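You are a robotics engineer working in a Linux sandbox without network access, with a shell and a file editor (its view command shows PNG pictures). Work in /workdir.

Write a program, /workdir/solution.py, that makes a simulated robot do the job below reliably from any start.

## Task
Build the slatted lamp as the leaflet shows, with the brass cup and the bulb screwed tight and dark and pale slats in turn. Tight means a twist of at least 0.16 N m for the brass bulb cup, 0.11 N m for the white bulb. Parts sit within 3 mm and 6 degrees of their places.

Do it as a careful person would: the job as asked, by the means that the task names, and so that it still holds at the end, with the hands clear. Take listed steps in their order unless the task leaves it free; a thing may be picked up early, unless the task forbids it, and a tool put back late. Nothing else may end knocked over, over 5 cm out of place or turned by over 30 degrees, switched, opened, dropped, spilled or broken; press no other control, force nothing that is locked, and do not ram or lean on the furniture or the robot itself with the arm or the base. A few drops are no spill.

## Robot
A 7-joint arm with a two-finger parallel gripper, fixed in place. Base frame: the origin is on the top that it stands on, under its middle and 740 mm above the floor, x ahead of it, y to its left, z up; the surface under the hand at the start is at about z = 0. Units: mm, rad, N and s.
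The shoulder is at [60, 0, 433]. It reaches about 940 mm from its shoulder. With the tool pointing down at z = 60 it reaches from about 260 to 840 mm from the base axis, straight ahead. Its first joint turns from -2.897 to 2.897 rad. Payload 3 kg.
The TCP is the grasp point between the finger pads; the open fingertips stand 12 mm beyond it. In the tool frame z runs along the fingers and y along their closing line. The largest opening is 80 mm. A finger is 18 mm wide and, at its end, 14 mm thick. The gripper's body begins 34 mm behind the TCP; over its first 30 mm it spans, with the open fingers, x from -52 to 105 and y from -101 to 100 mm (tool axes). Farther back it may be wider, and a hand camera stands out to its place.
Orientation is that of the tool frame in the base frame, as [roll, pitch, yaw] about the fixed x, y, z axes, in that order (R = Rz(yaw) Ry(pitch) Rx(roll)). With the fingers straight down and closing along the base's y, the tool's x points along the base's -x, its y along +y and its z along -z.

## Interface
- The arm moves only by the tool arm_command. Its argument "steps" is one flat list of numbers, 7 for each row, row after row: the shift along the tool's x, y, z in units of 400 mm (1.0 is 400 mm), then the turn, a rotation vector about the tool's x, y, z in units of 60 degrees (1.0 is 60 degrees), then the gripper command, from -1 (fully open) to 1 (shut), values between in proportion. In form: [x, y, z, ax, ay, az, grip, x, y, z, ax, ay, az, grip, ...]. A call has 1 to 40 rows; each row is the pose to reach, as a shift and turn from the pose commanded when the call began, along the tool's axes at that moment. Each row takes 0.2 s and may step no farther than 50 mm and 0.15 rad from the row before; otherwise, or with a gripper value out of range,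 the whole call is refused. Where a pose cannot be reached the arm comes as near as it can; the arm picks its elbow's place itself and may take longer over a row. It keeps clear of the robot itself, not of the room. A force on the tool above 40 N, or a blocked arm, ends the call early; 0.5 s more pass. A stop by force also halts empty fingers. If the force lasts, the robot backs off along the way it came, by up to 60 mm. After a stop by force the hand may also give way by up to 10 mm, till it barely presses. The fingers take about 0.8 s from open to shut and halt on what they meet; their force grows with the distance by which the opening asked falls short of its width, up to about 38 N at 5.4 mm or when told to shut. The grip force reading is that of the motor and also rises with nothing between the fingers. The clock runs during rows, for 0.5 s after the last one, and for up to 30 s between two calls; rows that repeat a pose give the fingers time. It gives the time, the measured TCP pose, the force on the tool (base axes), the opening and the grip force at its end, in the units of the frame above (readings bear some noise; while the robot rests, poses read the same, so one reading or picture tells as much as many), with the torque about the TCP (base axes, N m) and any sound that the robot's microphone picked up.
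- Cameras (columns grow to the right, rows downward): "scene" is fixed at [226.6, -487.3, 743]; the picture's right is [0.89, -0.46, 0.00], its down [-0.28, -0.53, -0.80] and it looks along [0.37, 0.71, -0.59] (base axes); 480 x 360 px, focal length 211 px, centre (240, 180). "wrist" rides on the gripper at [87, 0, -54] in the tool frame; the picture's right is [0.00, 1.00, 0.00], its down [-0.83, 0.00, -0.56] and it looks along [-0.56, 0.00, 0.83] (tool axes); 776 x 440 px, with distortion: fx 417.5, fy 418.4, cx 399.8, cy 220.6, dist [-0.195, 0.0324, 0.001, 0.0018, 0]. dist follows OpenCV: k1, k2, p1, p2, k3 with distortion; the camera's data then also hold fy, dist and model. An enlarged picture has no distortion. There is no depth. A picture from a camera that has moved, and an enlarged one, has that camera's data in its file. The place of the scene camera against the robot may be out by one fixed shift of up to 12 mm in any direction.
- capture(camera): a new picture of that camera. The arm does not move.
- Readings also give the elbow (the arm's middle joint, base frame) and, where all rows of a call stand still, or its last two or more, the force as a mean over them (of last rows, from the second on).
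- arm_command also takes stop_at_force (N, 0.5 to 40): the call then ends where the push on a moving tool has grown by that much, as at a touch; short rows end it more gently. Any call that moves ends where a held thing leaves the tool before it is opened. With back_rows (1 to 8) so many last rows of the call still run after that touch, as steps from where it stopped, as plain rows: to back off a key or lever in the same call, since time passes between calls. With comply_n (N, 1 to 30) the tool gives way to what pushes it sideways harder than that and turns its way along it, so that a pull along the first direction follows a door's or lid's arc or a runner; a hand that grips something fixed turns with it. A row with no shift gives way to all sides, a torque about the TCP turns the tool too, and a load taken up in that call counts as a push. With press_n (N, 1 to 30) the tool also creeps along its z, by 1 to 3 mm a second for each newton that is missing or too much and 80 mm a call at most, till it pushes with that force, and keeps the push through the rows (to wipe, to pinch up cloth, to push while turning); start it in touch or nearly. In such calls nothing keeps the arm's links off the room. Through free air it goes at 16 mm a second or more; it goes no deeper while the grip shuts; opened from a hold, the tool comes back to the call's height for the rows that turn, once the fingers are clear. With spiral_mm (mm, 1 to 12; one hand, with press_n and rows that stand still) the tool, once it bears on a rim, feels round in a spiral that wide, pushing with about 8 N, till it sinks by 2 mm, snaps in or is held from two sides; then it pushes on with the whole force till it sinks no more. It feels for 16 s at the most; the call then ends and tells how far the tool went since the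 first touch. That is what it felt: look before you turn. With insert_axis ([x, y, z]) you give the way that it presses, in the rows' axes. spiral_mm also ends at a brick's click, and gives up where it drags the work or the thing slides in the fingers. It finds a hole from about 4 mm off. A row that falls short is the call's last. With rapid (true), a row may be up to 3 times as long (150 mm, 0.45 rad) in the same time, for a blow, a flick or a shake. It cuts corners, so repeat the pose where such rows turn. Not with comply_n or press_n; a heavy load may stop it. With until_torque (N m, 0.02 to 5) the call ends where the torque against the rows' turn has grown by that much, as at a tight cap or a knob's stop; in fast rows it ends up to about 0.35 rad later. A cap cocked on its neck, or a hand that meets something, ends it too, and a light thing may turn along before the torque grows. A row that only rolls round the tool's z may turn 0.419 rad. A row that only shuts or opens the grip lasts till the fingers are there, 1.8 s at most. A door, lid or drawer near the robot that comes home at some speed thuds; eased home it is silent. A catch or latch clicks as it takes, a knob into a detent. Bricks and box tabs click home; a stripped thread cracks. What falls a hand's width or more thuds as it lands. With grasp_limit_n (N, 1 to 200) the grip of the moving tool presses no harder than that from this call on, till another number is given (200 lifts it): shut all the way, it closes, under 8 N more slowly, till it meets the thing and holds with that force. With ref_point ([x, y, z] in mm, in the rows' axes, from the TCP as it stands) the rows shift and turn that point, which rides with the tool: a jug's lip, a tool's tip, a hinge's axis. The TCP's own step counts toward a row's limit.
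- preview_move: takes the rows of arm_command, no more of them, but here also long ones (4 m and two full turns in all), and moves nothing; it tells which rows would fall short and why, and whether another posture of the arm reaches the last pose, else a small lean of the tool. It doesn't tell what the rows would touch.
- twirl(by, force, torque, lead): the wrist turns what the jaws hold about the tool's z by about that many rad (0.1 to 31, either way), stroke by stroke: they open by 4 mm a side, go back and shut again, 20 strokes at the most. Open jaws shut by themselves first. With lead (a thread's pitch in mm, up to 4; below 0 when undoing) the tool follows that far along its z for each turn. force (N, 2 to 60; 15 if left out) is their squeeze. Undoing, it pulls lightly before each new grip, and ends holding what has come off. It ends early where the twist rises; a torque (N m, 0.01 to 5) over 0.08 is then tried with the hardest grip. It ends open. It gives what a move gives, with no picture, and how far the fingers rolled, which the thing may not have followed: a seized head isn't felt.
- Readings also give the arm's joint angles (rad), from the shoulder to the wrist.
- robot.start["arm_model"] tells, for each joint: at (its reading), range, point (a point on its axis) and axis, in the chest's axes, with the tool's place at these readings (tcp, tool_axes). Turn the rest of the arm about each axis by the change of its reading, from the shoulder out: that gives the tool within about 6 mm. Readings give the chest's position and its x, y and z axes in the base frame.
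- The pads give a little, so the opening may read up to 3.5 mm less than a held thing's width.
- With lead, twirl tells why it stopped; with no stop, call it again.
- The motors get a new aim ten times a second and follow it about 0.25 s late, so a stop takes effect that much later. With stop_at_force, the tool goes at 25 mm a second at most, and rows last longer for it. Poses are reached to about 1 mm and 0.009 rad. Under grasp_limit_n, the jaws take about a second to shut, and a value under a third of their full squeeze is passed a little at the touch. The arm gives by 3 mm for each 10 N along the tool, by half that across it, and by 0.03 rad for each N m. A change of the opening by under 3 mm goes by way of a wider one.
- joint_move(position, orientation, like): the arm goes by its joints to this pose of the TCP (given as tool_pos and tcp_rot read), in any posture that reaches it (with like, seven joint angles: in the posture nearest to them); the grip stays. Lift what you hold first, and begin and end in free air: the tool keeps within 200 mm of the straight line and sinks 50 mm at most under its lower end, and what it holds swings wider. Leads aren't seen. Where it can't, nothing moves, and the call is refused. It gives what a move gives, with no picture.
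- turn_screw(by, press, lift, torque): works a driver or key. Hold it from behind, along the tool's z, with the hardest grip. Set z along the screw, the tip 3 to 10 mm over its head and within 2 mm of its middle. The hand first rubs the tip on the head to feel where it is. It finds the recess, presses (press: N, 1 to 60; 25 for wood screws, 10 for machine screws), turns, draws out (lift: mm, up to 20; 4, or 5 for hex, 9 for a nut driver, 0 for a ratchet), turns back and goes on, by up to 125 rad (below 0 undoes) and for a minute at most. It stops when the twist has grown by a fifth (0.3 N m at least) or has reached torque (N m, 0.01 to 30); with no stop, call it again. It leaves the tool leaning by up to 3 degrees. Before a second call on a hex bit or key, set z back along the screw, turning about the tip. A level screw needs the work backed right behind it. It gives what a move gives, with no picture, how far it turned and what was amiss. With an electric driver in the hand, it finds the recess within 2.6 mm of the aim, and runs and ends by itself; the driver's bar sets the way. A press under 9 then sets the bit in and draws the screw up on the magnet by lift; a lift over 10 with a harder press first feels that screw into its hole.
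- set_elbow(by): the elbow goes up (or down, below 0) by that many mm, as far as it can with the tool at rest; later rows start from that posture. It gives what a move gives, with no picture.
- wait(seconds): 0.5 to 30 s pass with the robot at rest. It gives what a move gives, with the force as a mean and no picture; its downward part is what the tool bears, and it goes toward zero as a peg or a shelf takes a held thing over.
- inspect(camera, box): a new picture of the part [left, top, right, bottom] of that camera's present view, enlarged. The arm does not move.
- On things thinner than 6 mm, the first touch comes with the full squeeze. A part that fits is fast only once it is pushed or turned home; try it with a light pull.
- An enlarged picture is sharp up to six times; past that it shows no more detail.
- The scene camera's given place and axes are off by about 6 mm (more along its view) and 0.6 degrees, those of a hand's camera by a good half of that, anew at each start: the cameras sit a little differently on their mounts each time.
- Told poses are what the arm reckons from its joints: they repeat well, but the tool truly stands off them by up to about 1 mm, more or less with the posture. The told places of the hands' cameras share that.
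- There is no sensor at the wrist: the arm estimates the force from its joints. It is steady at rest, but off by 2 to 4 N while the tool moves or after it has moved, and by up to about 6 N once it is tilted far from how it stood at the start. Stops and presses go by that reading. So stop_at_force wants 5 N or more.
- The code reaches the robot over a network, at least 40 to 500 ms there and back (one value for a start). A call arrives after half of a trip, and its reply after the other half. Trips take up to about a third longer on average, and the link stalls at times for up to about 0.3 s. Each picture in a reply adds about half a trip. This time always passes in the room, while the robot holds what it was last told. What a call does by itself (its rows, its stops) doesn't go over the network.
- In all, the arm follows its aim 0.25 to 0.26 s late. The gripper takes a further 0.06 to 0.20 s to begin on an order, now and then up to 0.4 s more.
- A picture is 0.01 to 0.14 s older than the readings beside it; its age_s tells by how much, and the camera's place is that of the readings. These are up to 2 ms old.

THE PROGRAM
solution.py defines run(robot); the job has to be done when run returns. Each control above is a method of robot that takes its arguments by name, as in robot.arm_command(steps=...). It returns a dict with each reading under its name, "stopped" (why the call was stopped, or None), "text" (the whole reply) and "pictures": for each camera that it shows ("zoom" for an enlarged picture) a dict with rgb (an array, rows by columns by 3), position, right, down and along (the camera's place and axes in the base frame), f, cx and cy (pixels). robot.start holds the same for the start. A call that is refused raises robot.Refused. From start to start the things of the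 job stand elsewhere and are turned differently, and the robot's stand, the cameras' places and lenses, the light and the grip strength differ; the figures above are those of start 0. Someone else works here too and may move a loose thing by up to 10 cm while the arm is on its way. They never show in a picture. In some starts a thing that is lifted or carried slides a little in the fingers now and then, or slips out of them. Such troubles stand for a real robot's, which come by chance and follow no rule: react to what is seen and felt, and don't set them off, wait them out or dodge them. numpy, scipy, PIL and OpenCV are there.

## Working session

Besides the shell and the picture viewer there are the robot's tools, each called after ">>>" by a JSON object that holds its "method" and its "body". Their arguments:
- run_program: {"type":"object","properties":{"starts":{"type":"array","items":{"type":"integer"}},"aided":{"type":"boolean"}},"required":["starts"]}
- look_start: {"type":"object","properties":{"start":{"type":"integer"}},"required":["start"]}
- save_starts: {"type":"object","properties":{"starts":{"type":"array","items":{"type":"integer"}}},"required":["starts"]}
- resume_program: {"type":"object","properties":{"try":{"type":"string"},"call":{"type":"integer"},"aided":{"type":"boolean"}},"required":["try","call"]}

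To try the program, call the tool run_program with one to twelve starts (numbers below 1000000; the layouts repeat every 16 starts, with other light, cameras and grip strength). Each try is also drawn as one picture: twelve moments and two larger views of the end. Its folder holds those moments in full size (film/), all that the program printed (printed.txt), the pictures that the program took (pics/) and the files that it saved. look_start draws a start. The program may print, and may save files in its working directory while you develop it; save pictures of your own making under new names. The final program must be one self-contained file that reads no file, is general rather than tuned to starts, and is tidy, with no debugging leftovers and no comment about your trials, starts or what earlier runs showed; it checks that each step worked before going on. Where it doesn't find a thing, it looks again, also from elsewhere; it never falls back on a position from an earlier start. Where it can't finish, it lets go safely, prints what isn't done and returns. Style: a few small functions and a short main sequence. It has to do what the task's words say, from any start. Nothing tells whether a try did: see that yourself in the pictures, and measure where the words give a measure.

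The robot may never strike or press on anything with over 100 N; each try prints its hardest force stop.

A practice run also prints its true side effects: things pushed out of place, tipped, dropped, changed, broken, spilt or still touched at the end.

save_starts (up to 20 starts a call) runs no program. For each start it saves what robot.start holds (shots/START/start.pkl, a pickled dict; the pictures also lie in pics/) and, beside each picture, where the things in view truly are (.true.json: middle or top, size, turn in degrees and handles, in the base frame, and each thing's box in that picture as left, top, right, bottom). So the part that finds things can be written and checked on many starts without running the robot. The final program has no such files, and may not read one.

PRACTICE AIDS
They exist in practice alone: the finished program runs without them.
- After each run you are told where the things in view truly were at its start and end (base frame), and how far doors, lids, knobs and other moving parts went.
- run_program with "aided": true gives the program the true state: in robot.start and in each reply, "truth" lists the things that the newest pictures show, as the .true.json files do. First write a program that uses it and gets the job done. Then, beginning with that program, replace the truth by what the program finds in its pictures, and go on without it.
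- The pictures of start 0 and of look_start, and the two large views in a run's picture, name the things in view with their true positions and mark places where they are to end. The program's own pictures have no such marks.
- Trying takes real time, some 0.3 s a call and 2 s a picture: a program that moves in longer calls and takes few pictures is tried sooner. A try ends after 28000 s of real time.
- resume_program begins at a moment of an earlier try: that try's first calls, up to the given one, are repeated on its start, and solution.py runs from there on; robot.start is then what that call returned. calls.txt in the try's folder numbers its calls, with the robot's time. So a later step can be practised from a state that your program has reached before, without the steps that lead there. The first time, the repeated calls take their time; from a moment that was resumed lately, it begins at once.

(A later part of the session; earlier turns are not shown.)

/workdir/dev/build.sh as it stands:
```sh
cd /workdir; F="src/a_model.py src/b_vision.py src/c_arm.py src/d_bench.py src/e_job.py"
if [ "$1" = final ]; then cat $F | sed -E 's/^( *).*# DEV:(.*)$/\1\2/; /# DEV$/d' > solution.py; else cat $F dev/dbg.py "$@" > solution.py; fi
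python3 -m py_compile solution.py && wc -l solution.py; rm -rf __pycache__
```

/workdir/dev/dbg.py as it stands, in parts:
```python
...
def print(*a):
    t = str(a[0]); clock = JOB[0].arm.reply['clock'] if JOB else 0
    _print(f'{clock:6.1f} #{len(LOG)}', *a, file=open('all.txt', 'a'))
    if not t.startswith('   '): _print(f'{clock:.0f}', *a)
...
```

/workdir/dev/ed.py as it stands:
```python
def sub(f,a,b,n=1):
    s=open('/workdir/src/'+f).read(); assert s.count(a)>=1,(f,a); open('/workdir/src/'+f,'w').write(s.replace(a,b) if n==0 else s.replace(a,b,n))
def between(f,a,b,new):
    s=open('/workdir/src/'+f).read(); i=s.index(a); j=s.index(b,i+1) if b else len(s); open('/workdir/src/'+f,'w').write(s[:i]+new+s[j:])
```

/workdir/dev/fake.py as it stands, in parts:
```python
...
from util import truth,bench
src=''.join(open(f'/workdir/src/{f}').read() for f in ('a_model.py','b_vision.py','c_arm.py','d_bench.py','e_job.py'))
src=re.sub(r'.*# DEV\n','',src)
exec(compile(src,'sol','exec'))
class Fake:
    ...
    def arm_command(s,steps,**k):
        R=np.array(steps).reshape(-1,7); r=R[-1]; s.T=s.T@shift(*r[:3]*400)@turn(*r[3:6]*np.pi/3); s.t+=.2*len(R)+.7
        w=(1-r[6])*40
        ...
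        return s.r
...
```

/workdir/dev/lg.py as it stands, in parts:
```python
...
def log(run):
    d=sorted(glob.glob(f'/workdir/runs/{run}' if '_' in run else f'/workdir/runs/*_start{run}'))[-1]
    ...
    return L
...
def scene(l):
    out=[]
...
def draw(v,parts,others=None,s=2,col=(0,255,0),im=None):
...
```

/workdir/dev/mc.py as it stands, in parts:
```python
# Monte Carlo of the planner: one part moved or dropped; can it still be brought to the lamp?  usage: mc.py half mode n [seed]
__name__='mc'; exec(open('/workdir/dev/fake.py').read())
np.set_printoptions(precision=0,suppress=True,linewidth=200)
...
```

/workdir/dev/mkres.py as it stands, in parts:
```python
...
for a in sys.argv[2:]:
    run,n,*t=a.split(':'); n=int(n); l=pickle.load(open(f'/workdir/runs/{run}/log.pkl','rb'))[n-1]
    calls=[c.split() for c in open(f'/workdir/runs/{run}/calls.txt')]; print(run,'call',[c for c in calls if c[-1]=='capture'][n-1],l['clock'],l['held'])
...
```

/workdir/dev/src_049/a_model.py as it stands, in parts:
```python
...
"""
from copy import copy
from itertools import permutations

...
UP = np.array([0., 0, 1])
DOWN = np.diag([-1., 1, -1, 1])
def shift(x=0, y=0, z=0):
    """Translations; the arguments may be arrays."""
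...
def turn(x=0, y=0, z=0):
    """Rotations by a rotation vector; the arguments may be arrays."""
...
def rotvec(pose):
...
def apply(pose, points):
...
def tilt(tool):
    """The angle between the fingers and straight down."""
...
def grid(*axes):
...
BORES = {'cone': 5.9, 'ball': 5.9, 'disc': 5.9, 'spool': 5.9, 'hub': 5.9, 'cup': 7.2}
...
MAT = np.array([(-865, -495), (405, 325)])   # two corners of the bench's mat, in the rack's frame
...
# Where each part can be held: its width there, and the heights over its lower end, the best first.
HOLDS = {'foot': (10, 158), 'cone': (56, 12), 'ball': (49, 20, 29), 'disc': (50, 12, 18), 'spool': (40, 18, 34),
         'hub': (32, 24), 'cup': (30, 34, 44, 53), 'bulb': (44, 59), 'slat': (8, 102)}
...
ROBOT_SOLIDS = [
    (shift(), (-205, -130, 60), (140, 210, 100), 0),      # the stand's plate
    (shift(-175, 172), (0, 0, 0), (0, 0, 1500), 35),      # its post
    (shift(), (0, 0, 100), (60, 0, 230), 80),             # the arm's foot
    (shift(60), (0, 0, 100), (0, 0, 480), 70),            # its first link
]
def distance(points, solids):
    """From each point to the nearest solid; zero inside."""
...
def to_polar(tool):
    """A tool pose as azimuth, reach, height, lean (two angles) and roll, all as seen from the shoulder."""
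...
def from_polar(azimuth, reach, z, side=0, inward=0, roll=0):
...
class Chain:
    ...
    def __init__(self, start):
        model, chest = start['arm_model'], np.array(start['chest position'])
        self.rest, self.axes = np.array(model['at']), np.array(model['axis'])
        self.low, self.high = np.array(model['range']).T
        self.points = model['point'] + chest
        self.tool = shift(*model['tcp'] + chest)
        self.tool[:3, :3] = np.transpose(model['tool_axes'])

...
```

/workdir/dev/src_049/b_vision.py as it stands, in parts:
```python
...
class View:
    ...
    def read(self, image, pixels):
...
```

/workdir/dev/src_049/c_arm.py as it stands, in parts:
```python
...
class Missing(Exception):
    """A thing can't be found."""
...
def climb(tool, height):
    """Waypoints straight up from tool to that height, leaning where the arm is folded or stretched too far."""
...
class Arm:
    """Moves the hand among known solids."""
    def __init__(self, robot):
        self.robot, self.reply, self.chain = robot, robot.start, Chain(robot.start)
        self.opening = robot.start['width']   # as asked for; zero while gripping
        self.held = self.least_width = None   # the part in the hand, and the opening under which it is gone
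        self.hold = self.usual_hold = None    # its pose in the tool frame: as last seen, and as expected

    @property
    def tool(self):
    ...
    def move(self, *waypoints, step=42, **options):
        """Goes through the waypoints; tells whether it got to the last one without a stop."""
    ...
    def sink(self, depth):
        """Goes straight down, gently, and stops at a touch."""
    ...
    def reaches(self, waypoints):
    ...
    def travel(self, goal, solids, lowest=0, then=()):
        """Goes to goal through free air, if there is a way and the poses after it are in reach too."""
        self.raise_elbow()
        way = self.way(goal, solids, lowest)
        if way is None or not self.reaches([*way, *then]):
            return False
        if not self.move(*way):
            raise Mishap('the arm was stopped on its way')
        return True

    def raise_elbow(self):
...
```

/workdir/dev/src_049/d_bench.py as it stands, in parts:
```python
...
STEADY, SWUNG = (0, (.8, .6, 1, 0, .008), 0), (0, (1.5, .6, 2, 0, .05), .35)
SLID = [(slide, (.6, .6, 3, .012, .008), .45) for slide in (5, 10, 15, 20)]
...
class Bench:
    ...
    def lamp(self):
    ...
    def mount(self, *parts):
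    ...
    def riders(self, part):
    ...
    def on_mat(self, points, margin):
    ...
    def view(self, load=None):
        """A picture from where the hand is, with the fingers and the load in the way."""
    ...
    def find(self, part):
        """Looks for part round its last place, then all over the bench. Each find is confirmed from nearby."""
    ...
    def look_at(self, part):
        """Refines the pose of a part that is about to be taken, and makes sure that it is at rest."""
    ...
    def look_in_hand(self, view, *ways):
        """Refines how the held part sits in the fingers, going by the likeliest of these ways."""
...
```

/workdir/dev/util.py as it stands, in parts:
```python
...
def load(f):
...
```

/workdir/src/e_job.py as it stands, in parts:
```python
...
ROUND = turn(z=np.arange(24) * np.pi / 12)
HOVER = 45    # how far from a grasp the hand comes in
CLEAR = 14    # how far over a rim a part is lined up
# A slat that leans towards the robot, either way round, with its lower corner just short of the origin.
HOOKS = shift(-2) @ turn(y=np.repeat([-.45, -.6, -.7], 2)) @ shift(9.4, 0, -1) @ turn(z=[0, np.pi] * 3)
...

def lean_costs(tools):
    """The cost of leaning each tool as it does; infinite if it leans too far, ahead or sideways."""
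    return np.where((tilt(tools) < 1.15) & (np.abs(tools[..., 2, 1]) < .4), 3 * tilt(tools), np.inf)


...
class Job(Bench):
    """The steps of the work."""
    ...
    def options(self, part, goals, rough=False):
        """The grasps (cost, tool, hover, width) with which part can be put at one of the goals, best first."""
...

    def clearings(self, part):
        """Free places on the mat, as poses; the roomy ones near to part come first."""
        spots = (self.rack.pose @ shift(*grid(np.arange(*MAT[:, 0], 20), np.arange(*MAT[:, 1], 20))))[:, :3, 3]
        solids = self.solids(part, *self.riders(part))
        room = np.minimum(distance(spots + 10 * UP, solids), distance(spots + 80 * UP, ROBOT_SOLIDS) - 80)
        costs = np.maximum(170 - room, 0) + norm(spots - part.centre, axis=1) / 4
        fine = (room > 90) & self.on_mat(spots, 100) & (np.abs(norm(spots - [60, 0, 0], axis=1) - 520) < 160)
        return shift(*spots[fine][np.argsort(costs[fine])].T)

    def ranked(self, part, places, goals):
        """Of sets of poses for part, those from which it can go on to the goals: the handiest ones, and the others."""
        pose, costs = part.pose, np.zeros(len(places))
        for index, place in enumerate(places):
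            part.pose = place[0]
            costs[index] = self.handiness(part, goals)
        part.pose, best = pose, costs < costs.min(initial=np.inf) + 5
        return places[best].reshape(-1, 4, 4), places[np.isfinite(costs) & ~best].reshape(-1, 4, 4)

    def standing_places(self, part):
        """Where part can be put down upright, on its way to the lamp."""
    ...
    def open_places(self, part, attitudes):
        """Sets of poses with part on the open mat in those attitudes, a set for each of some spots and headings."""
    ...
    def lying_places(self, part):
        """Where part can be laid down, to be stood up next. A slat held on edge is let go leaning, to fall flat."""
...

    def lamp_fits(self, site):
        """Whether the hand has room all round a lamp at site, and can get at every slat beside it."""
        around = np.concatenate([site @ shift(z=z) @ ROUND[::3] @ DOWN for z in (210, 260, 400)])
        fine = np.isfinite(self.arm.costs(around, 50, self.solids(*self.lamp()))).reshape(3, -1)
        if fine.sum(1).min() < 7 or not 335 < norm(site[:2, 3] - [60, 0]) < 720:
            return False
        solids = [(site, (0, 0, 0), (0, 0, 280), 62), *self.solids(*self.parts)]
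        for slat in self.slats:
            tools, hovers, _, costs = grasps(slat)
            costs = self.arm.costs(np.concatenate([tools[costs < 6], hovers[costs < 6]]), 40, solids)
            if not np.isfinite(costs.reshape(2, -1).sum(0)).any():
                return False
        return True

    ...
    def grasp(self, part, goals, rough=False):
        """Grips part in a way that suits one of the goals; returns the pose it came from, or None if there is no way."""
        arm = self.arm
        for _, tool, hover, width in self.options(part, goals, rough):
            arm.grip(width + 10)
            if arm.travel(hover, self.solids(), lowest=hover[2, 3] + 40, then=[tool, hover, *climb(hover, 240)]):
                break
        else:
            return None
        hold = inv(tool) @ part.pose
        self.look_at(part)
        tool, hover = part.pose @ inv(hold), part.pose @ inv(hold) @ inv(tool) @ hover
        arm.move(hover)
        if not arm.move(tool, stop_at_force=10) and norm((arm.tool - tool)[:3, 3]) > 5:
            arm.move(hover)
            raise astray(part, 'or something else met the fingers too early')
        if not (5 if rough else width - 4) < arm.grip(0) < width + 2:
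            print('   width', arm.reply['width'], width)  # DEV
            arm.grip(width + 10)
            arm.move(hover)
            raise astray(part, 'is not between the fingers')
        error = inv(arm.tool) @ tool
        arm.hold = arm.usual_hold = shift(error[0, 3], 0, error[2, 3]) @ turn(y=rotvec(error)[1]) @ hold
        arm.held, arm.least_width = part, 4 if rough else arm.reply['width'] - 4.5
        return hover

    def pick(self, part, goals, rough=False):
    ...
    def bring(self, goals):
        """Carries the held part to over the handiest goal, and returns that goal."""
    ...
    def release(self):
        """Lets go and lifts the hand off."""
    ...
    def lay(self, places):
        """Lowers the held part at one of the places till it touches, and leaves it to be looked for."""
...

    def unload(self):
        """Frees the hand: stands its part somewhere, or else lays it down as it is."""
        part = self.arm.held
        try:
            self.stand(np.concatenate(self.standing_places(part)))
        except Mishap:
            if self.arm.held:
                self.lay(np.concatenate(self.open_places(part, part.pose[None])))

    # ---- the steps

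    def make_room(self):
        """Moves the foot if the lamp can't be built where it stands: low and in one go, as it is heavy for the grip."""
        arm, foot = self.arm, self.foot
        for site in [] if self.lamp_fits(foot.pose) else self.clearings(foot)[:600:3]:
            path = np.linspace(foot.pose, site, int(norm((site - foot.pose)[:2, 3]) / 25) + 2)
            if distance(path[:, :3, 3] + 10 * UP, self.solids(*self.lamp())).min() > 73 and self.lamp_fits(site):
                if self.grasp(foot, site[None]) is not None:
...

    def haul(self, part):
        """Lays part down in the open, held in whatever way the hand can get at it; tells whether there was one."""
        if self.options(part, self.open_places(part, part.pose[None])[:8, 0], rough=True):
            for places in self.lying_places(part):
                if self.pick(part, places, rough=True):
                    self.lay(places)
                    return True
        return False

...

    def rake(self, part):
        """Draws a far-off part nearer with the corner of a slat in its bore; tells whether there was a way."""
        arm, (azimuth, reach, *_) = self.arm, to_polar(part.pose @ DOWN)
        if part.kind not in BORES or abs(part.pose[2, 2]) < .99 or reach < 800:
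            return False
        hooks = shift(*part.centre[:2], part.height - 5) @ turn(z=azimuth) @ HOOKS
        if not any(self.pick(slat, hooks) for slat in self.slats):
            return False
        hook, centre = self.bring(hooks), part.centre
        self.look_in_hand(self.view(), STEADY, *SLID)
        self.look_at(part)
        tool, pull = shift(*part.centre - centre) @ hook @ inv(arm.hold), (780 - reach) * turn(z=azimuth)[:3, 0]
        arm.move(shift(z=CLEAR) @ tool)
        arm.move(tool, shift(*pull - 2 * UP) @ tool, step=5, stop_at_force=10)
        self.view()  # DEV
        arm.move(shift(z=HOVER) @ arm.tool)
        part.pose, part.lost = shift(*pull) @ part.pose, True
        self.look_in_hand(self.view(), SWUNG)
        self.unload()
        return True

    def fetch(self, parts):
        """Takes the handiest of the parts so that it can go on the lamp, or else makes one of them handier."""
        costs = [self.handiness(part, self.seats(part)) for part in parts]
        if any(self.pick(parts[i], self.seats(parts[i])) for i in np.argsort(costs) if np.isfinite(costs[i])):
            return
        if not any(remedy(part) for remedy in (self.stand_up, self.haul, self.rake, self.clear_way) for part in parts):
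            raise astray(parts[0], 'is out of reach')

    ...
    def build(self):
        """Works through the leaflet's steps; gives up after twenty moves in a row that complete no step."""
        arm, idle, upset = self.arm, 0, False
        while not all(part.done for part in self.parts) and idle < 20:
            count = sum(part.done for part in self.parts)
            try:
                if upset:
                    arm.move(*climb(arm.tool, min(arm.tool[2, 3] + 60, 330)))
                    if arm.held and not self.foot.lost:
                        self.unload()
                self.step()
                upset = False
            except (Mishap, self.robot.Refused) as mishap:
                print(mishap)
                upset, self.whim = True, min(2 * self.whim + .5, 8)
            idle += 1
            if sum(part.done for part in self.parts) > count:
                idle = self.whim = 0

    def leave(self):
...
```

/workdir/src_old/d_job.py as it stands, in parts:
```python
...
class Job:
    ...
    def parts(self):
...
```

```bash
cd /workdir; awk '$1>=700 && $1<=1130' runs/051_start285/all.txt | cut -c1-210 | grep -v "aim\|lamp\|base\| hand" | tail -42; echo; awk '$1>=1070 && $1<=1520' runs/051_start290/all.txt | cut -c1-190 | grep -v "aim\|lamp\|base\| hand" | tail -32
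```

```text
 958.4 #96    pick walnut slat False reach 333 tilt 16 w 19.5 0.1 q [-0.4  0.2 -0.4  2.8  1.1  0.4 -2.1]
 958.4 #96    pick walnut slat False reach 333 tilt 16 w 19.5 0.1 q [-0.4  0.2 -0.4  2.8  1.1  0.4 -2.1]
 973.5 #96 stop stopped in row 5: the arm was blocked (forearm on something outside);  None False [280.3, -250.4, 96.2] tilt 16 [0.8, -1.0, 0.3] [-0.436, 0.412, -0.297, 2.662, 1.707, 0.372, -2.621]
 973.5 #96 the arm was stopped on its way
 974.6 #96    pick walnut slat False reach 333 tilt 15 w 19.5 0.1 q [-0.4  0.1 -0.4  2.8  1.1  0.4 -2. ]
 974.6 #96    pick walnut slat False reach 333 tilt 15 w 19.5 0.1 q [-0.4  0.1 -0.4  2.8  1.1  0.4 -2. ]
 990.1 #96 stop stopped in row 5: the arm was blocked (forearm on something outside);  None False [280.0, -251.5, 96.9] tilt 16 [0.7, 0.7, -0.3] [-0.44, 0.408, -0.298, 2.662, 1.709, 0.374, -2.628]
 990.1 #96 the arm was stopped on its way
 991.2 #96    pick walnut slat False reach 334 tilt 15 w 19.5 0.1 q [-0.4  0.1 -0.4  2.8  1.1  0.4 -2. ]
 991.2 #96    pick walnut slat False reach 334 tilt 15 w 19.5 0.1 q [-0.4  0.1 -0.4  2.8  1.1  0.4 -2. ]
1008.4 #96 stop stopped in row 5: the arm was blocked (forearm on something outside);  None False [279.1, -250.9, 96.3] tilt 16 [0.6, 0.3, 1.0] [-0.438, 0.41, -0.298, 2.663, 1.696, 0.374, -2.616]
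1008.4 #96 the arm was stopped on its way
1009.4 #96    pick walnut slat False reach 333 tilt 15 w 19.5 0.0 q [-0.4  0.1 -0.4  2.8  1.   0.4 -2. ]
1009.4 #96    pick walnut slat False reach 333 tilt 15 w 19.5 0.0 q [-0.4  0.1 -0.4  2.8  1.   0.4 -2. ]
1026.9 #96 stop stopped in row 5: the arm was blocked (forearm on something outside);  None False [279.2, -250.7, 95.7] tilt 16 [0.4, 0.4, -0.5] [-0.438, 0.412, -0.3, 2.663, 1.714, 0.379, -2.635]
1026.9 #96 the arm was stopped on its way
1028.0 #96    pick walnut slat False reach 333 tilt 16 w 19.5 0.0 q [-0.4  0.2 -0.4  2.8  1.1  0.4 -2. ]
1028.0 #96    pick walnut slat False reach 333 tilt 16 w 19.5 0.0 q [-0.4  0.2 -0.4  2.8  1.1  0.4 -2. ]
1041.8 #96 stop stopped in row 5: the arm was blocked (forearm on something outside);  None False [277.7, -249.4, 95.9] tilt 16 [-0.1, 0.6, 0.3] [-0.433, 0.41, -0.298, 2.667, 1.716, 0.367, -2.63]
1041.8 #96 the arm was stopped on its way
1042.8 #96    pick walnut slat False reach 331 tilt 15 w 19.5 0.0 q [-0.4  0.1 -0.4  2.8  1.   0.4 -2. ]
1042.8 #96    pick walnut slat False reach 331 tilt 15 w 19.5 0.0 q [-0.4  0.1 -0.4  2.8  1.   0.4 -2. ]
1058.0 #96 stop stopped in row 5: the arm was blocked (forearm on something outside);  None False [280.7, -251.8, 96.6] tilt 16 [-0.4, 0.7, -0.7] [-0.407, 0.415, -0.328, 2.662, 1.703, 0.387, -2.618]
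1058.0 #96 the arm was stopped on its way
1059.2 #96    pick walnut slat False reach 335 tilt 15 w 19.5 0.1 q [-0.3  0.2 -0.5  2.8  1.1  0.4 -2. ]
1059.2 #96    pick walnut slat False reach 335 tilt 15 w 19.5 0.1 q [-0.3  0.2 -0.5  2.8  1.1  0.4 -2. ]
1076.1 #96 stop stopped in row 5: the arm was blocked (forearm on something outside);  None False [281.7, -252.7, 96.6] tilt 17 [0.3, 0.6, 0.3] [-0.407, 0.415, -0.33, 2.658, 1.712, 0.391, -2.628]
1076.1 #96 the arm was stopped on its way
1077.2 #96    pick walnut slat False reach 336 tilt 17 w 19.5 0.1 q [-0.4  0.2 -0.4  2.8  1.4  0.3 -2.3]
1077.2 #96    pick walnut slat False reach 336 tilt 17 w 19.5 0.1 q [-0.4  0.2 -0.4  2.8  1.4  0.3 -2.3]
1094.3 #96 stop stopped in row 5: the arm was blocked (forearm on something outside);  None False [278.0, -252.1, 96.5] tilt 16 [-0.5, 0.8, -0.4] [-0.414, 0.412, -0.326, 2.665, 1.702, 0.386, -2.616]
1094.3 #96 the arm was stopped on its way
1095.3 #96    pick walnut slat False reach 334 tilt 15 w 19.5 0.1 q [-0.3  0.2 -0.5  2.8  1.1  0.4 -2. ]
1095.3 #96    pick walnut slat False reach 334 tilt 15 w 19.5 0.1 q [-0.3  0.2 -0.5  2.8  1.1  0.4 -2. ]
1109.2 #96 stop stopped in row 5: the arm was blocked (forearm on something outside);  None False [277.7, -250.5, 95.5] tilt 17 [1.3, 0.4, 0.4] [-0.412, 0.417, -0.328, 2.665, 1.717, 0.389, -2.628]
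1109.2 #96 the arm was stopped on its way
1110.2 #96    pick walnut slat False reach 332 tilt 16 w 19.5 0.1 q [-0.3  0.2 -0.5  2.8  1.1  0.4 -2. ]
1110.2 #96    pick walnut slat False reach 332 tilt 16 w 19.5 0.1 q [-0.3  0.2 -0.5  2.8  1.1  0.4 -2. ]
1124.9 #96 stop stopped in row 5: the arm was blocked (forearm on something outside);  None False [279.6, -251.6, 96.3] tilt 16 [1.1, 2.0, 0.3] [-0.412, 0.415, -0.325, 2.662, 1.716, 0.384, -2.628]
1124.9 #96 the arm was stopped on its way
1126.0 #96    pick walnut slat False reach 334 tilt 15 w 19.5 0.0 q [-0.3  0.2 -0.4  2.8  1.1  0.4 -2. ]
1126.0 #96    pick walnut slat False reach 334 tilt 15 w 19.5 0.0 q [-0.3  0.2 -0.4  2.8  1.1  0.4 -2. ]

1204.6 #122    pick maple slat True reach 320 tilt 0 w 7.6 27.6 q [-1.   0.3 -0.1  2.9 -0.6 -0.1 -0.5]
1219.1 #125    stop stopped in row 13: touch; the commanded pose now lies on the row's lin None False [388.3, -122.2, 255.4] tilt 1 [1.3, -2.8, -0.4] 
1219.1 #125    lower (0, 0) 0.7 [1.3, -2.8, -0.4]
1221.7 #126    seat maple slat 0.96 [ 0.1 -0.2  0.5]
1230.9 #127    look maple slat 0.95 [-1.4 -0.9 -0. ]
1236.3 #127    pick maple slat True reach 287 tilt 8 w 7.6 28.2 q [-1.   0.3 -0.3  2.9 -1.   0.1 -0.2]
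1252.3 #129    stop stopped in row 13: touch; the commanded pose now lies on the row's lin None False [380.5, -56.0, 256.9] tilt 8 [-0.4, -1.0, 1.3] 
1252.3 #129    lower (0, 0) 1.0 [-0.4, -1.0, 1.3]
1254.7 #130    seat maple slat 0.97 [-0.  -0.2  1. ]
1254.7 #130    pick maple slat False reach 325 tilt 8 w 16.7 0.1 q [-0.5 -0.5  0.4  2.9  0.1  0.8 -1.1]
1254.7 #130    pick maple slat False reach 325 tilt 8 w 16.7 0.1 q [-0.5 -0.5  0.4  2.9  0.1  0.8 -1.1]
1280.5 #131    look maple slat 0.9 [-1.1  0.3  0.8]
1285.9 #131 rough maple slat True reach 356 tilt 1 w 29.3 27.7 q [-1.   0.7 -0.   2.7 -0.1 -0.2 -0.6]
1323.3 #135    locate maple slat 0 False
1323.3 #135    locate maple slat 0.344 (array([ 523.5, -459.6,    3.6]), 91)
1323.3 #135    locate maple slat 0.335 (array([ 523.6, -459.7,    3.5]), 91)
1343.8 #136    look maple slat 0.98 [0.9 2.2 0.4]
1343.8 #137    look maple slat 0.99 [ 0.1 -0.   0.2]
1349.7 #137    pick maple slat True reach 583 tilt 39 w 29.3 28.0 q [-0.9  0.9 -0.   1.9  1.8  0.6  0.5]
1350.9 #137 there is no way to bring the maple slat to its place
1382.0 #137    stop stopped in row 2: touch; the commanded pose now lies on the row's line None False [439.9, -396.7, 18.3] tilt 39 [-0.3, -2.2, 1.8] 
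1394.1 #137 unwind True [-0.789, -0.604, -0.017, 2.599, -0.009, 1.145, 0.009]
1420.9 #141    locate maple slat 0 False
1420.9 #141    locate maple slat 0.261 (array([ 540.3, -399.9,    3. ]), 90)
1420.9 #141    locate maple slat 0.262 (array([ 540.3, -399.9,    3. ]), 90)
1446.8 #142    look maple slat 1.0 [1.8 2.2 0.5]
1446.8 #143    look maple slat 1.0 [0.1 0.1 0.3]
1466.3 #143    pick maple slat True reach 549 tilt 31 w 28.9 28.2 q [-1.5  1.1  0.4  2.  -1.1 -0.2 -3.3]
1470.9 #143    stop None None True [442.5, -396.3, 40.0] tilt 30 [0.2, -2.7, 0.9] [-1.445, 1.107, 0.476, 1.663, -2.831, -0.244, -3.663]
1482.6 #143 there is no way to bring the maple slat to its place
1501.1 #143 there is no way to bring the maple slat to its place
1517.6 #143 there is no way to bring the maple slat to its place
```

```bash
cd /workdir; cp -r src dev/src_051; python3 - <<'E'
exec(open('dev/ed.py').read())
# dead ends
sub('c_arm.py', """        self.hold = self.usual_hold = None    # its pose in the tool frame: as last seen, and as expected
""", """        self.hold = self.usual_hold = None    # its pose in the tool frame: as last seen, and as expected
        self.dead_ends = []                   # goals on the way to which the arm has run into something
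""")
sub('c_arm.py', """        self.raise_elbow()
        way = self.way(goal, solids, lowest)
        if way is None or not self.reaches([*way, *then]):
            return False
        if not self.move(*way):
            raise""", """        if any(norm((goal - end)[:3, 3]) < 60 and norm(rotvec(inv(end) @ goal)) < .5 for end in self.dead_ends):
            return False
        self.raise_elbow()
        way = self.way(goal, solids, lowest)
        if way is None or not self.reaches([*way, *then]):
            return False
        if not self.move(*way):
            if 'something outside' in self.reply['text']:
                self.dead_ends.append(goal)
            raise""")
sub('e_job.py', """                idle = self.whim = 0
""", """                idle, self.whim, arm.dead_ends = 0, 0, []
""")
# unload
between('e_job.py', "    def unload(self):", "    # ---- the steps", '''    def unload(self):
        """Frees the hand: stands its part somewhere, or lays it down in the open, or else right below."""
        arm, part = self.arm, self.arm.held
        for put, places in ((self.stand, self.standing_places(part)), (self.lay, self.open_places(part, part.pose[None]))):
            try:
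                return put(np.concatenate(places))
            except Mishap:
                if not arm.held:
                    return
        arm.sink(arm.tool[2, 3])
        self.release()
        part.lost = True

''')
between('e_job.py', "        arm = self.arm\n        try:\n            if arm.held:\n                self.unload()", "\n\ndef run", '''        with suppress(Mishap):
            if self.arm.held:
                self.unload()
        self.arm.move(*climb(self.arm.tool, 380))
''')
sub('a_model.py', "from copy import copy\n", "from contextlib import suppress\nfrom copy import copy\n")
# rake
sub('e_job.py', """    def lamp_fits(self, site):""", '''    def hooks(self, part):
        """Poses of a slat behind part or with a corner in its bore, and the pulls from there into the open."""
        solids, skin = self.solids(part), apply(part.pose, part.skin)
        ways, pulls = shift(*part.centre[:2]) @ ROUND, -140 * ROUND[:, :3, 0]
        swept = .8 * skin + .2 * part.centre + 3 * UP + np.linspace(pulls / 7, pulls, 7)[:, :, None]
        ends = part.centre + pulls
        costs = np.maximum(170 - distance(ends, solids), 0) + 3 * np.maximum(off_reach(ends), 0)
        free = np.flatnonzero((distance(swept, solids) > 0).all((0, 2)) & self.on_mat(ends, 60))
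        found = []
        for index in free[np.argsort(costs[free])[:5]]:
            x, _, z = apply(inv(ways[index]), skin).T
            hooks = [shift((x + z * np.tan(lean)).max() + 10, 0, z.min() + 4) @ turn(y=-lean) @ ROUND[6::12] for lean in (0, .5)]
            if part.kind in BORES and abs(part.pose[2, 2]) > .99:
                hooks.append(shift(z=z.max() - 5) @ HOOKS)
            found += [(hook, pulls[index]) for hook in ways[index] @ np.concatenate(hooks)
                      if distance(apply(hook, self.slats[0].skin), solids).min() > 3]
        return found

    def lamp_fits(self, site):''')
sub('e_job.py', """(np.abs(norm(spots - [60, 0, 0], axis=1) - 520) < 160)""", "(off_reach(spots) < 0)")
sub('e_job.py', """def lean_costs(tools):""", '''def off_reach(spots):
    """How far each spot lies outside the ring in which the hand works easily."""
    return np.abs(norm(spots[:, :2] - [60, 0], axis=1) - 520) - 160


def lean_costs(tools):''')
between('e_job.py', "    def rake(self, part):", "    def fetch(self, parts):", '''    def rake(self, part):
        """Draws part into the open with a slat, where the fingers can't get at it; tells whether there was a way."""
        arm, found = self.arm, self.hooks(part)
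        hooks, loose = np.array([hook for hook, _ in found]), [slat for slat in self.slats if not slat.mounted]
        if not (found and any(self.pick(slat, hooks) for slat in loose if slat is not part)):
            return False
        hook, centre = self.bring(hooks), part.centre
        pull = found[np.argmin(norm(hooks - hook, axis=(1, 2)))][1]
        self.look_in_hand(self.view(), STEADY, *SLID)
        self.look_at(part)
        path = shift(*np.linspace(0, pull - 2 * UP, 8).T) @ shift(*part.centre - centre) @ hook @ inv(arm.hold)
        clear = np.logical_and.accumulate(np.isfinite(arm.costs(path[1:], arm.reply['width'], self.solids(part))))
        arm.move(shift(z=CLEAR) @ path[0])
        arm.move(*path[:clear.sum() + 1], step=5, stop_at_force=10)
        print('rake', part.name, part.centre, pull, clear.sum(), (hook[:3, 3] - centre).round(), round(np.degrees(tilt(hook @ DOWN))), (arm.tool - path[0])[:3, 3]); self.view()  # DEV
        part.pose, part.lost = shift(*(arm.tool - path[0])[:2, 3]) @ part.pose, True
        arm.move(shift(z=HOVER) @ arm.tool)
        self.look_in_hand(self.view(), SWUNG)
        self.unload()
        return True

''')
sub('e_job.py', """    def haul(self, part):""", '''    def turn_over(self, part):
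        """Tips a part that is upside down so far that it falls on its base; tells whether there was a way."""
        if not part.round or part.pose[2, 2] > -.9:
            return False
        places = shift(z=60) @ np.concatenate(self.open_places(part, turn(y=1.03) @ ROUND[::2]))
        if picked := self.pick(part, places):
            self.lay(places)
        return picked

    def haul(self, part):''')
sub('e_job.py', """        if not any(remedy(part) for remedy in (self.stand_up, self.haul, self.rake, self.clear_way) for part in parts):
""", """        remedies = self.stand_up, self.turn_over, self.haul, self.clear_way, self.rake
        if not any(remedy(part) for remedy in remedies for part in parts):
""")
sub('e_job.py', "# A slat that leans towards the robot, either way round, with its lower corner just short of the origin.", "# A slat that leans towards -x, either way round, with its lower corner just short of the origin.")
sub('a_model.py', "'cone': (56, 12),", "'cone': (56, 12, 6),")
E
cat > dev/plan.py <<'E'
# offline: what does fetch() do from a logged state?  plan.py RUN:n:part ...
import sys; args=sys.argv[1:]; __name__='x'
exec(open('/workdir/dev/fake.py').read().replace("src=re.sub(r'.*# DEV\\n','',src)", "src=re.sub(r'(?m)^(?! *print..rake).*# DEV\\n','',src)"))
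np.set_printoptions(precision=1,suppress=True,linewidth=200)
for a in args:
    run,n,k=a.split(':'); l=pickle.load(open(f'/workdir/runs/{run}/log.pkl','rb'))[int(n)]
    f=Fake(0); j=Job(f)
    for p,(nm,m,P) in zip([*j.parts,j.rack,j.block,j.leaflet],l['things']): p.pose=P; p.mounted=p.done=m
    j.mount(*j.lamp()); f.T=from_polar(to_polar(l['tool'])[0],400,420); f.arm_command([0]*6+[-1]); j.arm.reply=f.r
    part=j.parts[int(k)] if k.isdigit() else [p for p in j.slats if not p.mounted and abs(p.pose[2,2])<.95][0]
    print(a,part.name,part.centre,round(np.degrees(tilt(part.pose@DOWN))),'rack frame',apply(inv(j.rack.pose),part.centre[None])[0],len(j.hooks(part)),flush=True)
    for i in range(2):
        t=time.time()
        try: j.fetch([part])
        except Mishap as e: print('  !',e); break
        finally: print('   ',round(time.time()-t),f.log,part.centre,round(np.degrees(tilt(part.pose@DOWN))),flush=True); f.log.clear()
        if j.arm.held: break
E
(python3 dev/plan.py 051_start287:55:3 051_start288:35:2 051_start291:-1:s > /tmp/p1.txt 2>&1 & python3 dev/plan.py 051_start295:42:1 051_start289:56:1 051_start285:-1:s > /tmp/p2.txt 2>&1; wait); cat /tmp/p1.txt /tmp/p2.txt
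```

```text
051_start287:55:3 red disc [ 373.2 -335.7    8. ] 0 rack frame [-154.    45.7    8. ] 30
rake red disc [ 373.2 -335.7    8. ] [ 99. -99.  -0.] 7 [-5.  5.  6.] 26 [ 99. -99.  -2.]
    26 ['di!', 'di!', 'm!', 'w!', 'w!', 'm!', 'w', '->242'] [ 472.2 -434.7    8. ] 0
    7 ['di'] [ 472.2 -434.7   53. ] 0
051_start288:35:2 maple ball [781.2 210.1  22.5] 16 rack frame [-380.9  163.4   22.5] 0
  ! the maple ball is out of reach
    48 ['ba!', 'ba!', 'R', 'ba!', 'R', 'ba!'] [781.2 210.1  22.5] 16
051_start291:-1:s walnut slat [193.  -70.    4.3] 90 rack frame [  33.  -103.3    4.3] 14
rake walnut slat [193.  -70.    4.3] [-99. -99.  -0.] 6 [48. 48. -0.] 0 [-84.9 -84.9  -1.7]
    14 ['w!', 'w!', 'R', 'w!', 'R', 'w!', 'm!', 'm!', 'm!', 'm[r282 t40 w8]', '->138'] [ 108.2 -154.8    4.3] 90
    10 ['w!', 'w!', 'R', 'w[r198 t32 w40]'] [ 140.7 -388.3    4. ] 90
051_start295:42:1 walnut cone [507.5  26.4  13.7] 179 rack frame [-286.5 -367.    13.7] 50
    23 ['co!', 'co!', 'co[r448 t56 w56]'] [506.   54.4  90.1] 59
    3 ['co'] [506.   54.4 135.1] 59
051_start289:56:1 walnut cone [153.7 379.1  13.5] 180 rack frame [-159.4  -85.6   13.5] 50
rake walnut cone [153.7 379.1  13.5] [-135.2  -36.2   -0. ] 7 [ 37.  10. -10.] 0 [-135.2  -36.2   -2. ]
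    41 ['co!', 'co!', 'co!', 'R', 'co!', 'R', 'co!', 'w!', 'm!', 'm!', 'w', '->155'] [ 18.4 342.8  13.5] 180
rake walnut cone [ 18.4 342.8  13.5] [-140.   -0.   -0.] 5 [ 38.   0. -10.] 0 [-100.    -0.    -1.4]
    48 ['co!', 'co!', 'co!', 'R', 'co!', 'R', 'co!', 'w[r342 t8 w8]', '->250'] [-81.6 342.8  13.5] 180
051_start285:-1:s walnut slat [ 327.3 -242.    24.4] 102 rack frame [-157.5  -48.2   24.4] 0
    9 ['w!', 'w!', 'R', 'w[r332 t16 w10]'] [474.7 -35.1  15.5] 90
    12 ['w!', 'w!', 'R', 'w[r425 t20 w10]'] [514.7 -35.1  15.5] 90
```

```bash
cd /workdir; python3 - <<'E'
exec(open('dev/lg.py').read())
L=log('051_start288'); l=L[35]; S=scene(l); R=S[16].pose
print('leaflet in rack frame',(inv(R)@S[18].pose), 'ball', apply(inv(R),S[2].centre[None]), 'robot', inv(R)[:3,3])
ims=[draw(view(L[i]),[S[2],S[17],S[18]],S,s=1) for i in (31,32,33,34)]
cv2.imwrite('dev/a.png',np.vstack([np.hstack(ims[:2]),np.hstack(ims[2:])]))
E
```

```text
leaflet in rack frame [[   1.     -0.01   -0.   -609.91]
 [   0.01    0.86    0.5   122.85]
 [  -0.     -0.5     0.86    1.91]
 [   0.      0.      0.      1.  ]] ball [[-380.89  163.42   22.52]] robot [ 319.91 -240.57   -0.  ]
```

View /workdir/dev/a.png

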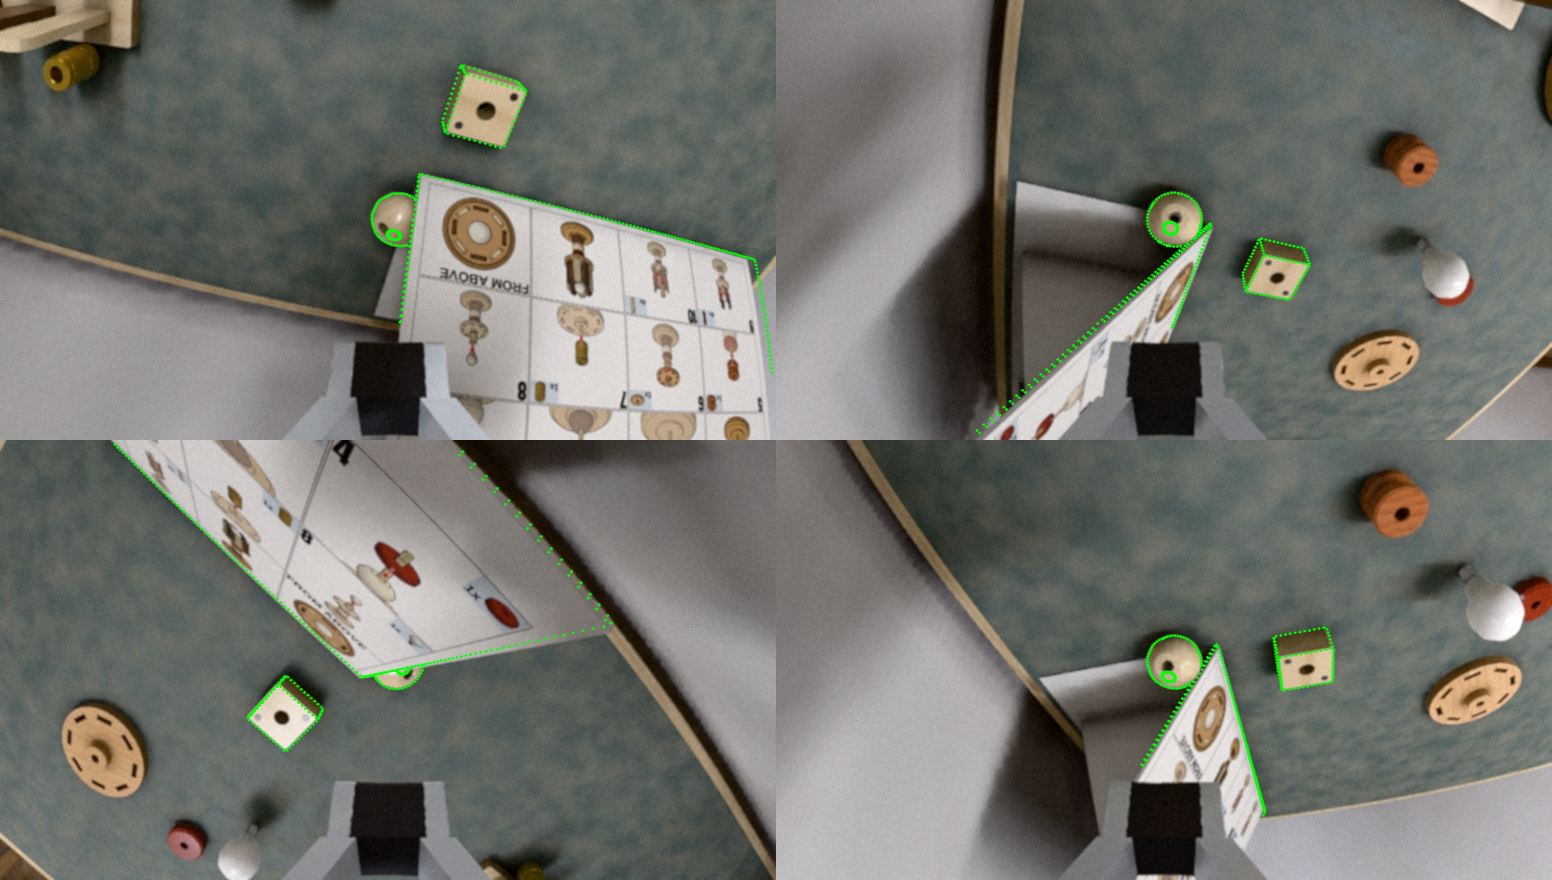

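```bash
cd /workdir; python3 - <<'E'
exec(open('dev/ed.py').read())
between('e_job.py', "    def clearings(self, part):", "    def ranked(", '''    def room(self, part, spots):
        """How far each spot on the mat is from everything but part."""
        solids = self.solids(part, *self.riders(part))
        return np.minimum(distance(spots + 10 * UP, solids), distance(spots + 80 * UP, ROBOT_SOLIDS) - 80)

    def clearings(self, part):
        """Free places on the mat, as poses; the roomy ones near to part come first."""
        spots = (self.rack.pose @ shift(*grid(np.arange(*MAT[:, 0], 20), np.arange(*MAT[:, 1], 20))))[:, :3, 3]
        room = self.room(part, spots)
        costs = np.maximum(170 - room, 0) + norm(spots - part.centre, axis=1) / 4
        fine = (room > 90) & self.on_mat(spots, 100) & (off_reach(spots) < 0)
        return shift(*spots[fine][np.argsort(costs[fine])].T)

''')
sub('e_job.py', """        ends = part.centre + pulls
        costs = np.maximum(170 - distance(ends, solids), 0) + 3 * np.maximum(off_reach(ends), 0)
""", """        ends = part.centre * [1, 1, 0] + pulls
        costs = np.maximum(170 - self.room(part, ends), 0) + 3 * np.maximum(off_reach(ends), 0)
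""")
between('e_job.py', "        if self.options(part, self.open_places(part, part.pose[None])[:8, 0], rough=True):", "        return False\n\n    def clear_way", '''        as_it_is = self.open_places(part, part.pose[None])[:, 0]
        if self.options(part, as_it_is[:8], rough=True):
            for places in (*self.lying_places(part), as_it_is):
                if self.pick(part, places, rough=True):
                    self.lay(places)
                    return True
''')
E
grep -n "def haul" -A12 src/e_job.py; sed -i 's/for i in range(2):/for i in range(3):/' dev/plan.py
(python3 dev/plan.py 051_start287:55:3 051_start291:-1:s > /tmp/p1.txt 2>&1 & python3 dev/plan.py 051_start289:56:1  > /tmp/p2.txt 2>&1; wait); cat /tmp/p1.txt /tmp/p2.txt
```

```text
355:    def haul(self, part):
356-        """Lays part down in the open, held in whatever way the hand can get at it; tells whether there was one."""
357-        as_it_is = self.open_places(part, part.pose[None])[:, 0]
358-        if self.options(part, as_it_is[:8], rough=True):
359-            for places in (*self.lying_places(part), as_it_is):
360-                if self.pick(part, places, rough=True):
361-                    self.lay(places)
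362-                    return True
363-        return False
364-
365-    def clear_way(self, part):
366-        """Moves the standing slat that is nearest to part to a slot farther off; tells whether there was one."""
367-        slots = self.vacant(self.rack.pose @ RACK_SLOTS)
051_start287:55:3 red disc [ 373.2 -335.7    8. ] 0 rack frame [-154.    45.7    8. ] 30
rake red disc [ 373.2 -335.7    8. ] [ 99. -99.  -0.] 7 [-5.  5.  6.] 26 [ 99. -99.  -2.]
    26 ['di!', 'di!', 'm!', 'w!', 'w!', 'm!', 'w', '->242'] [ 472.2 -434.7    8. ] 0
    7 ['di'] [ 472.2 -434.7   53. ] 0
051_start291:-1:s walnut slat [193.  -70.    4.3] 90 rack frame [  33.  -103.3    4.3] 14
rake walnut slat [193.  -70.    4.3] [-99. -99.  -0.] 6 [48. 48. -0.] 0 [-84.9 -84.9  -1.7]
    20 ['w!', 'w!', 'R', 'w!', 'R', 'w!', 'R', 'w!', 'm!', 'm!', 'm!', 'm[r282 t40 w8]', '->138'] [ 108.2 -154.8    4.3] 90
    10 ['w!', 'w!', 'R', 'w[r198 t32 w40]'] [ 140.7 -388.3    4. ] 90
    1 ['w[r431 t32 w30]'] [ 140.7 -388.3   49. ] 90
051_start289:56:1 walnut cone [153.7 379.1  13.5] 180 rack frame [-159.4  -85.6   13.5] 50
    45 ['co!', 'co!', 'co!', 'R', 'co!', 'R', 'co!', 'R', 'co'] [-115.6  644.9   13.5] 180
    21 ['co!', 'co!', 'co[r668 t56 w56]'] [-115.6  544.9   90.1] 59
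    3 ['co'] [-115.6  544.9  135.1] 59
```

```bash
cd /workdir; python3 - <<'E'
import json
P=[json.load(open(f'runs/051_start{s}/pics/000_wrist.json'))['position'] for s in (287,289,295)]
print(P)
s=open('dev/drop3.py').read()+f'''
_build = Job.build; _step = Job.step; _hooks = Job.hooks
def step(self):
    if self.parts[3].done: raise Missing('harness end')
    _step(self)
def build(self):
    if min(norm(np.array({P}) - self.robot.start['pictures']['wrist']['position'], axis=1)) < 1:
        Job.step = step
        return _build(self)
    Arm.travel = _travel
    Job.hooks = lambda s, p: [(h, q) for h, q in _hooks(s, p) if norm((h[:3, 3] - p.centre)[:2]) > 16]
    k = int(abs(self.robot.start['tool_pos'][0]) * 10)
    for part in (self.parts[1 + k % 6], self.parts[1 + (k + 1 + k // 6 % 5) % 6], self.slats[k % 4]):
        try:
            if not part.round:
                places = self.lying_places(part)[0]
                print('lay', self.pick(part, places)); self.lay(places); self.find(part)
            c = part.centre; ok = self.rake(part)
            if ok: self.find(part)
            print('RAKED', part.name, ok, part.centre - c, round(np.degrees(tilt(part.pose @ DOWN))))
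        except Mishap as e:
            print('MISHAP', e)
            self.arm.move(*climb(self.arm.tool, min(self.arm.tool[2, 3] + 60, 330)))
            if self.arm.held: self.unload()
    raise Missing('harness end')
Job.build = build
'''
open('dev/rk.py','w').write(s)
E
bash dev/build.sh dev/rk.py
```

```text
[[375.9, -228.1, 341.8], [-301.3, 468.8, 311.5], [322.4, -176.1, 412.5]]
1693 solution.py
```

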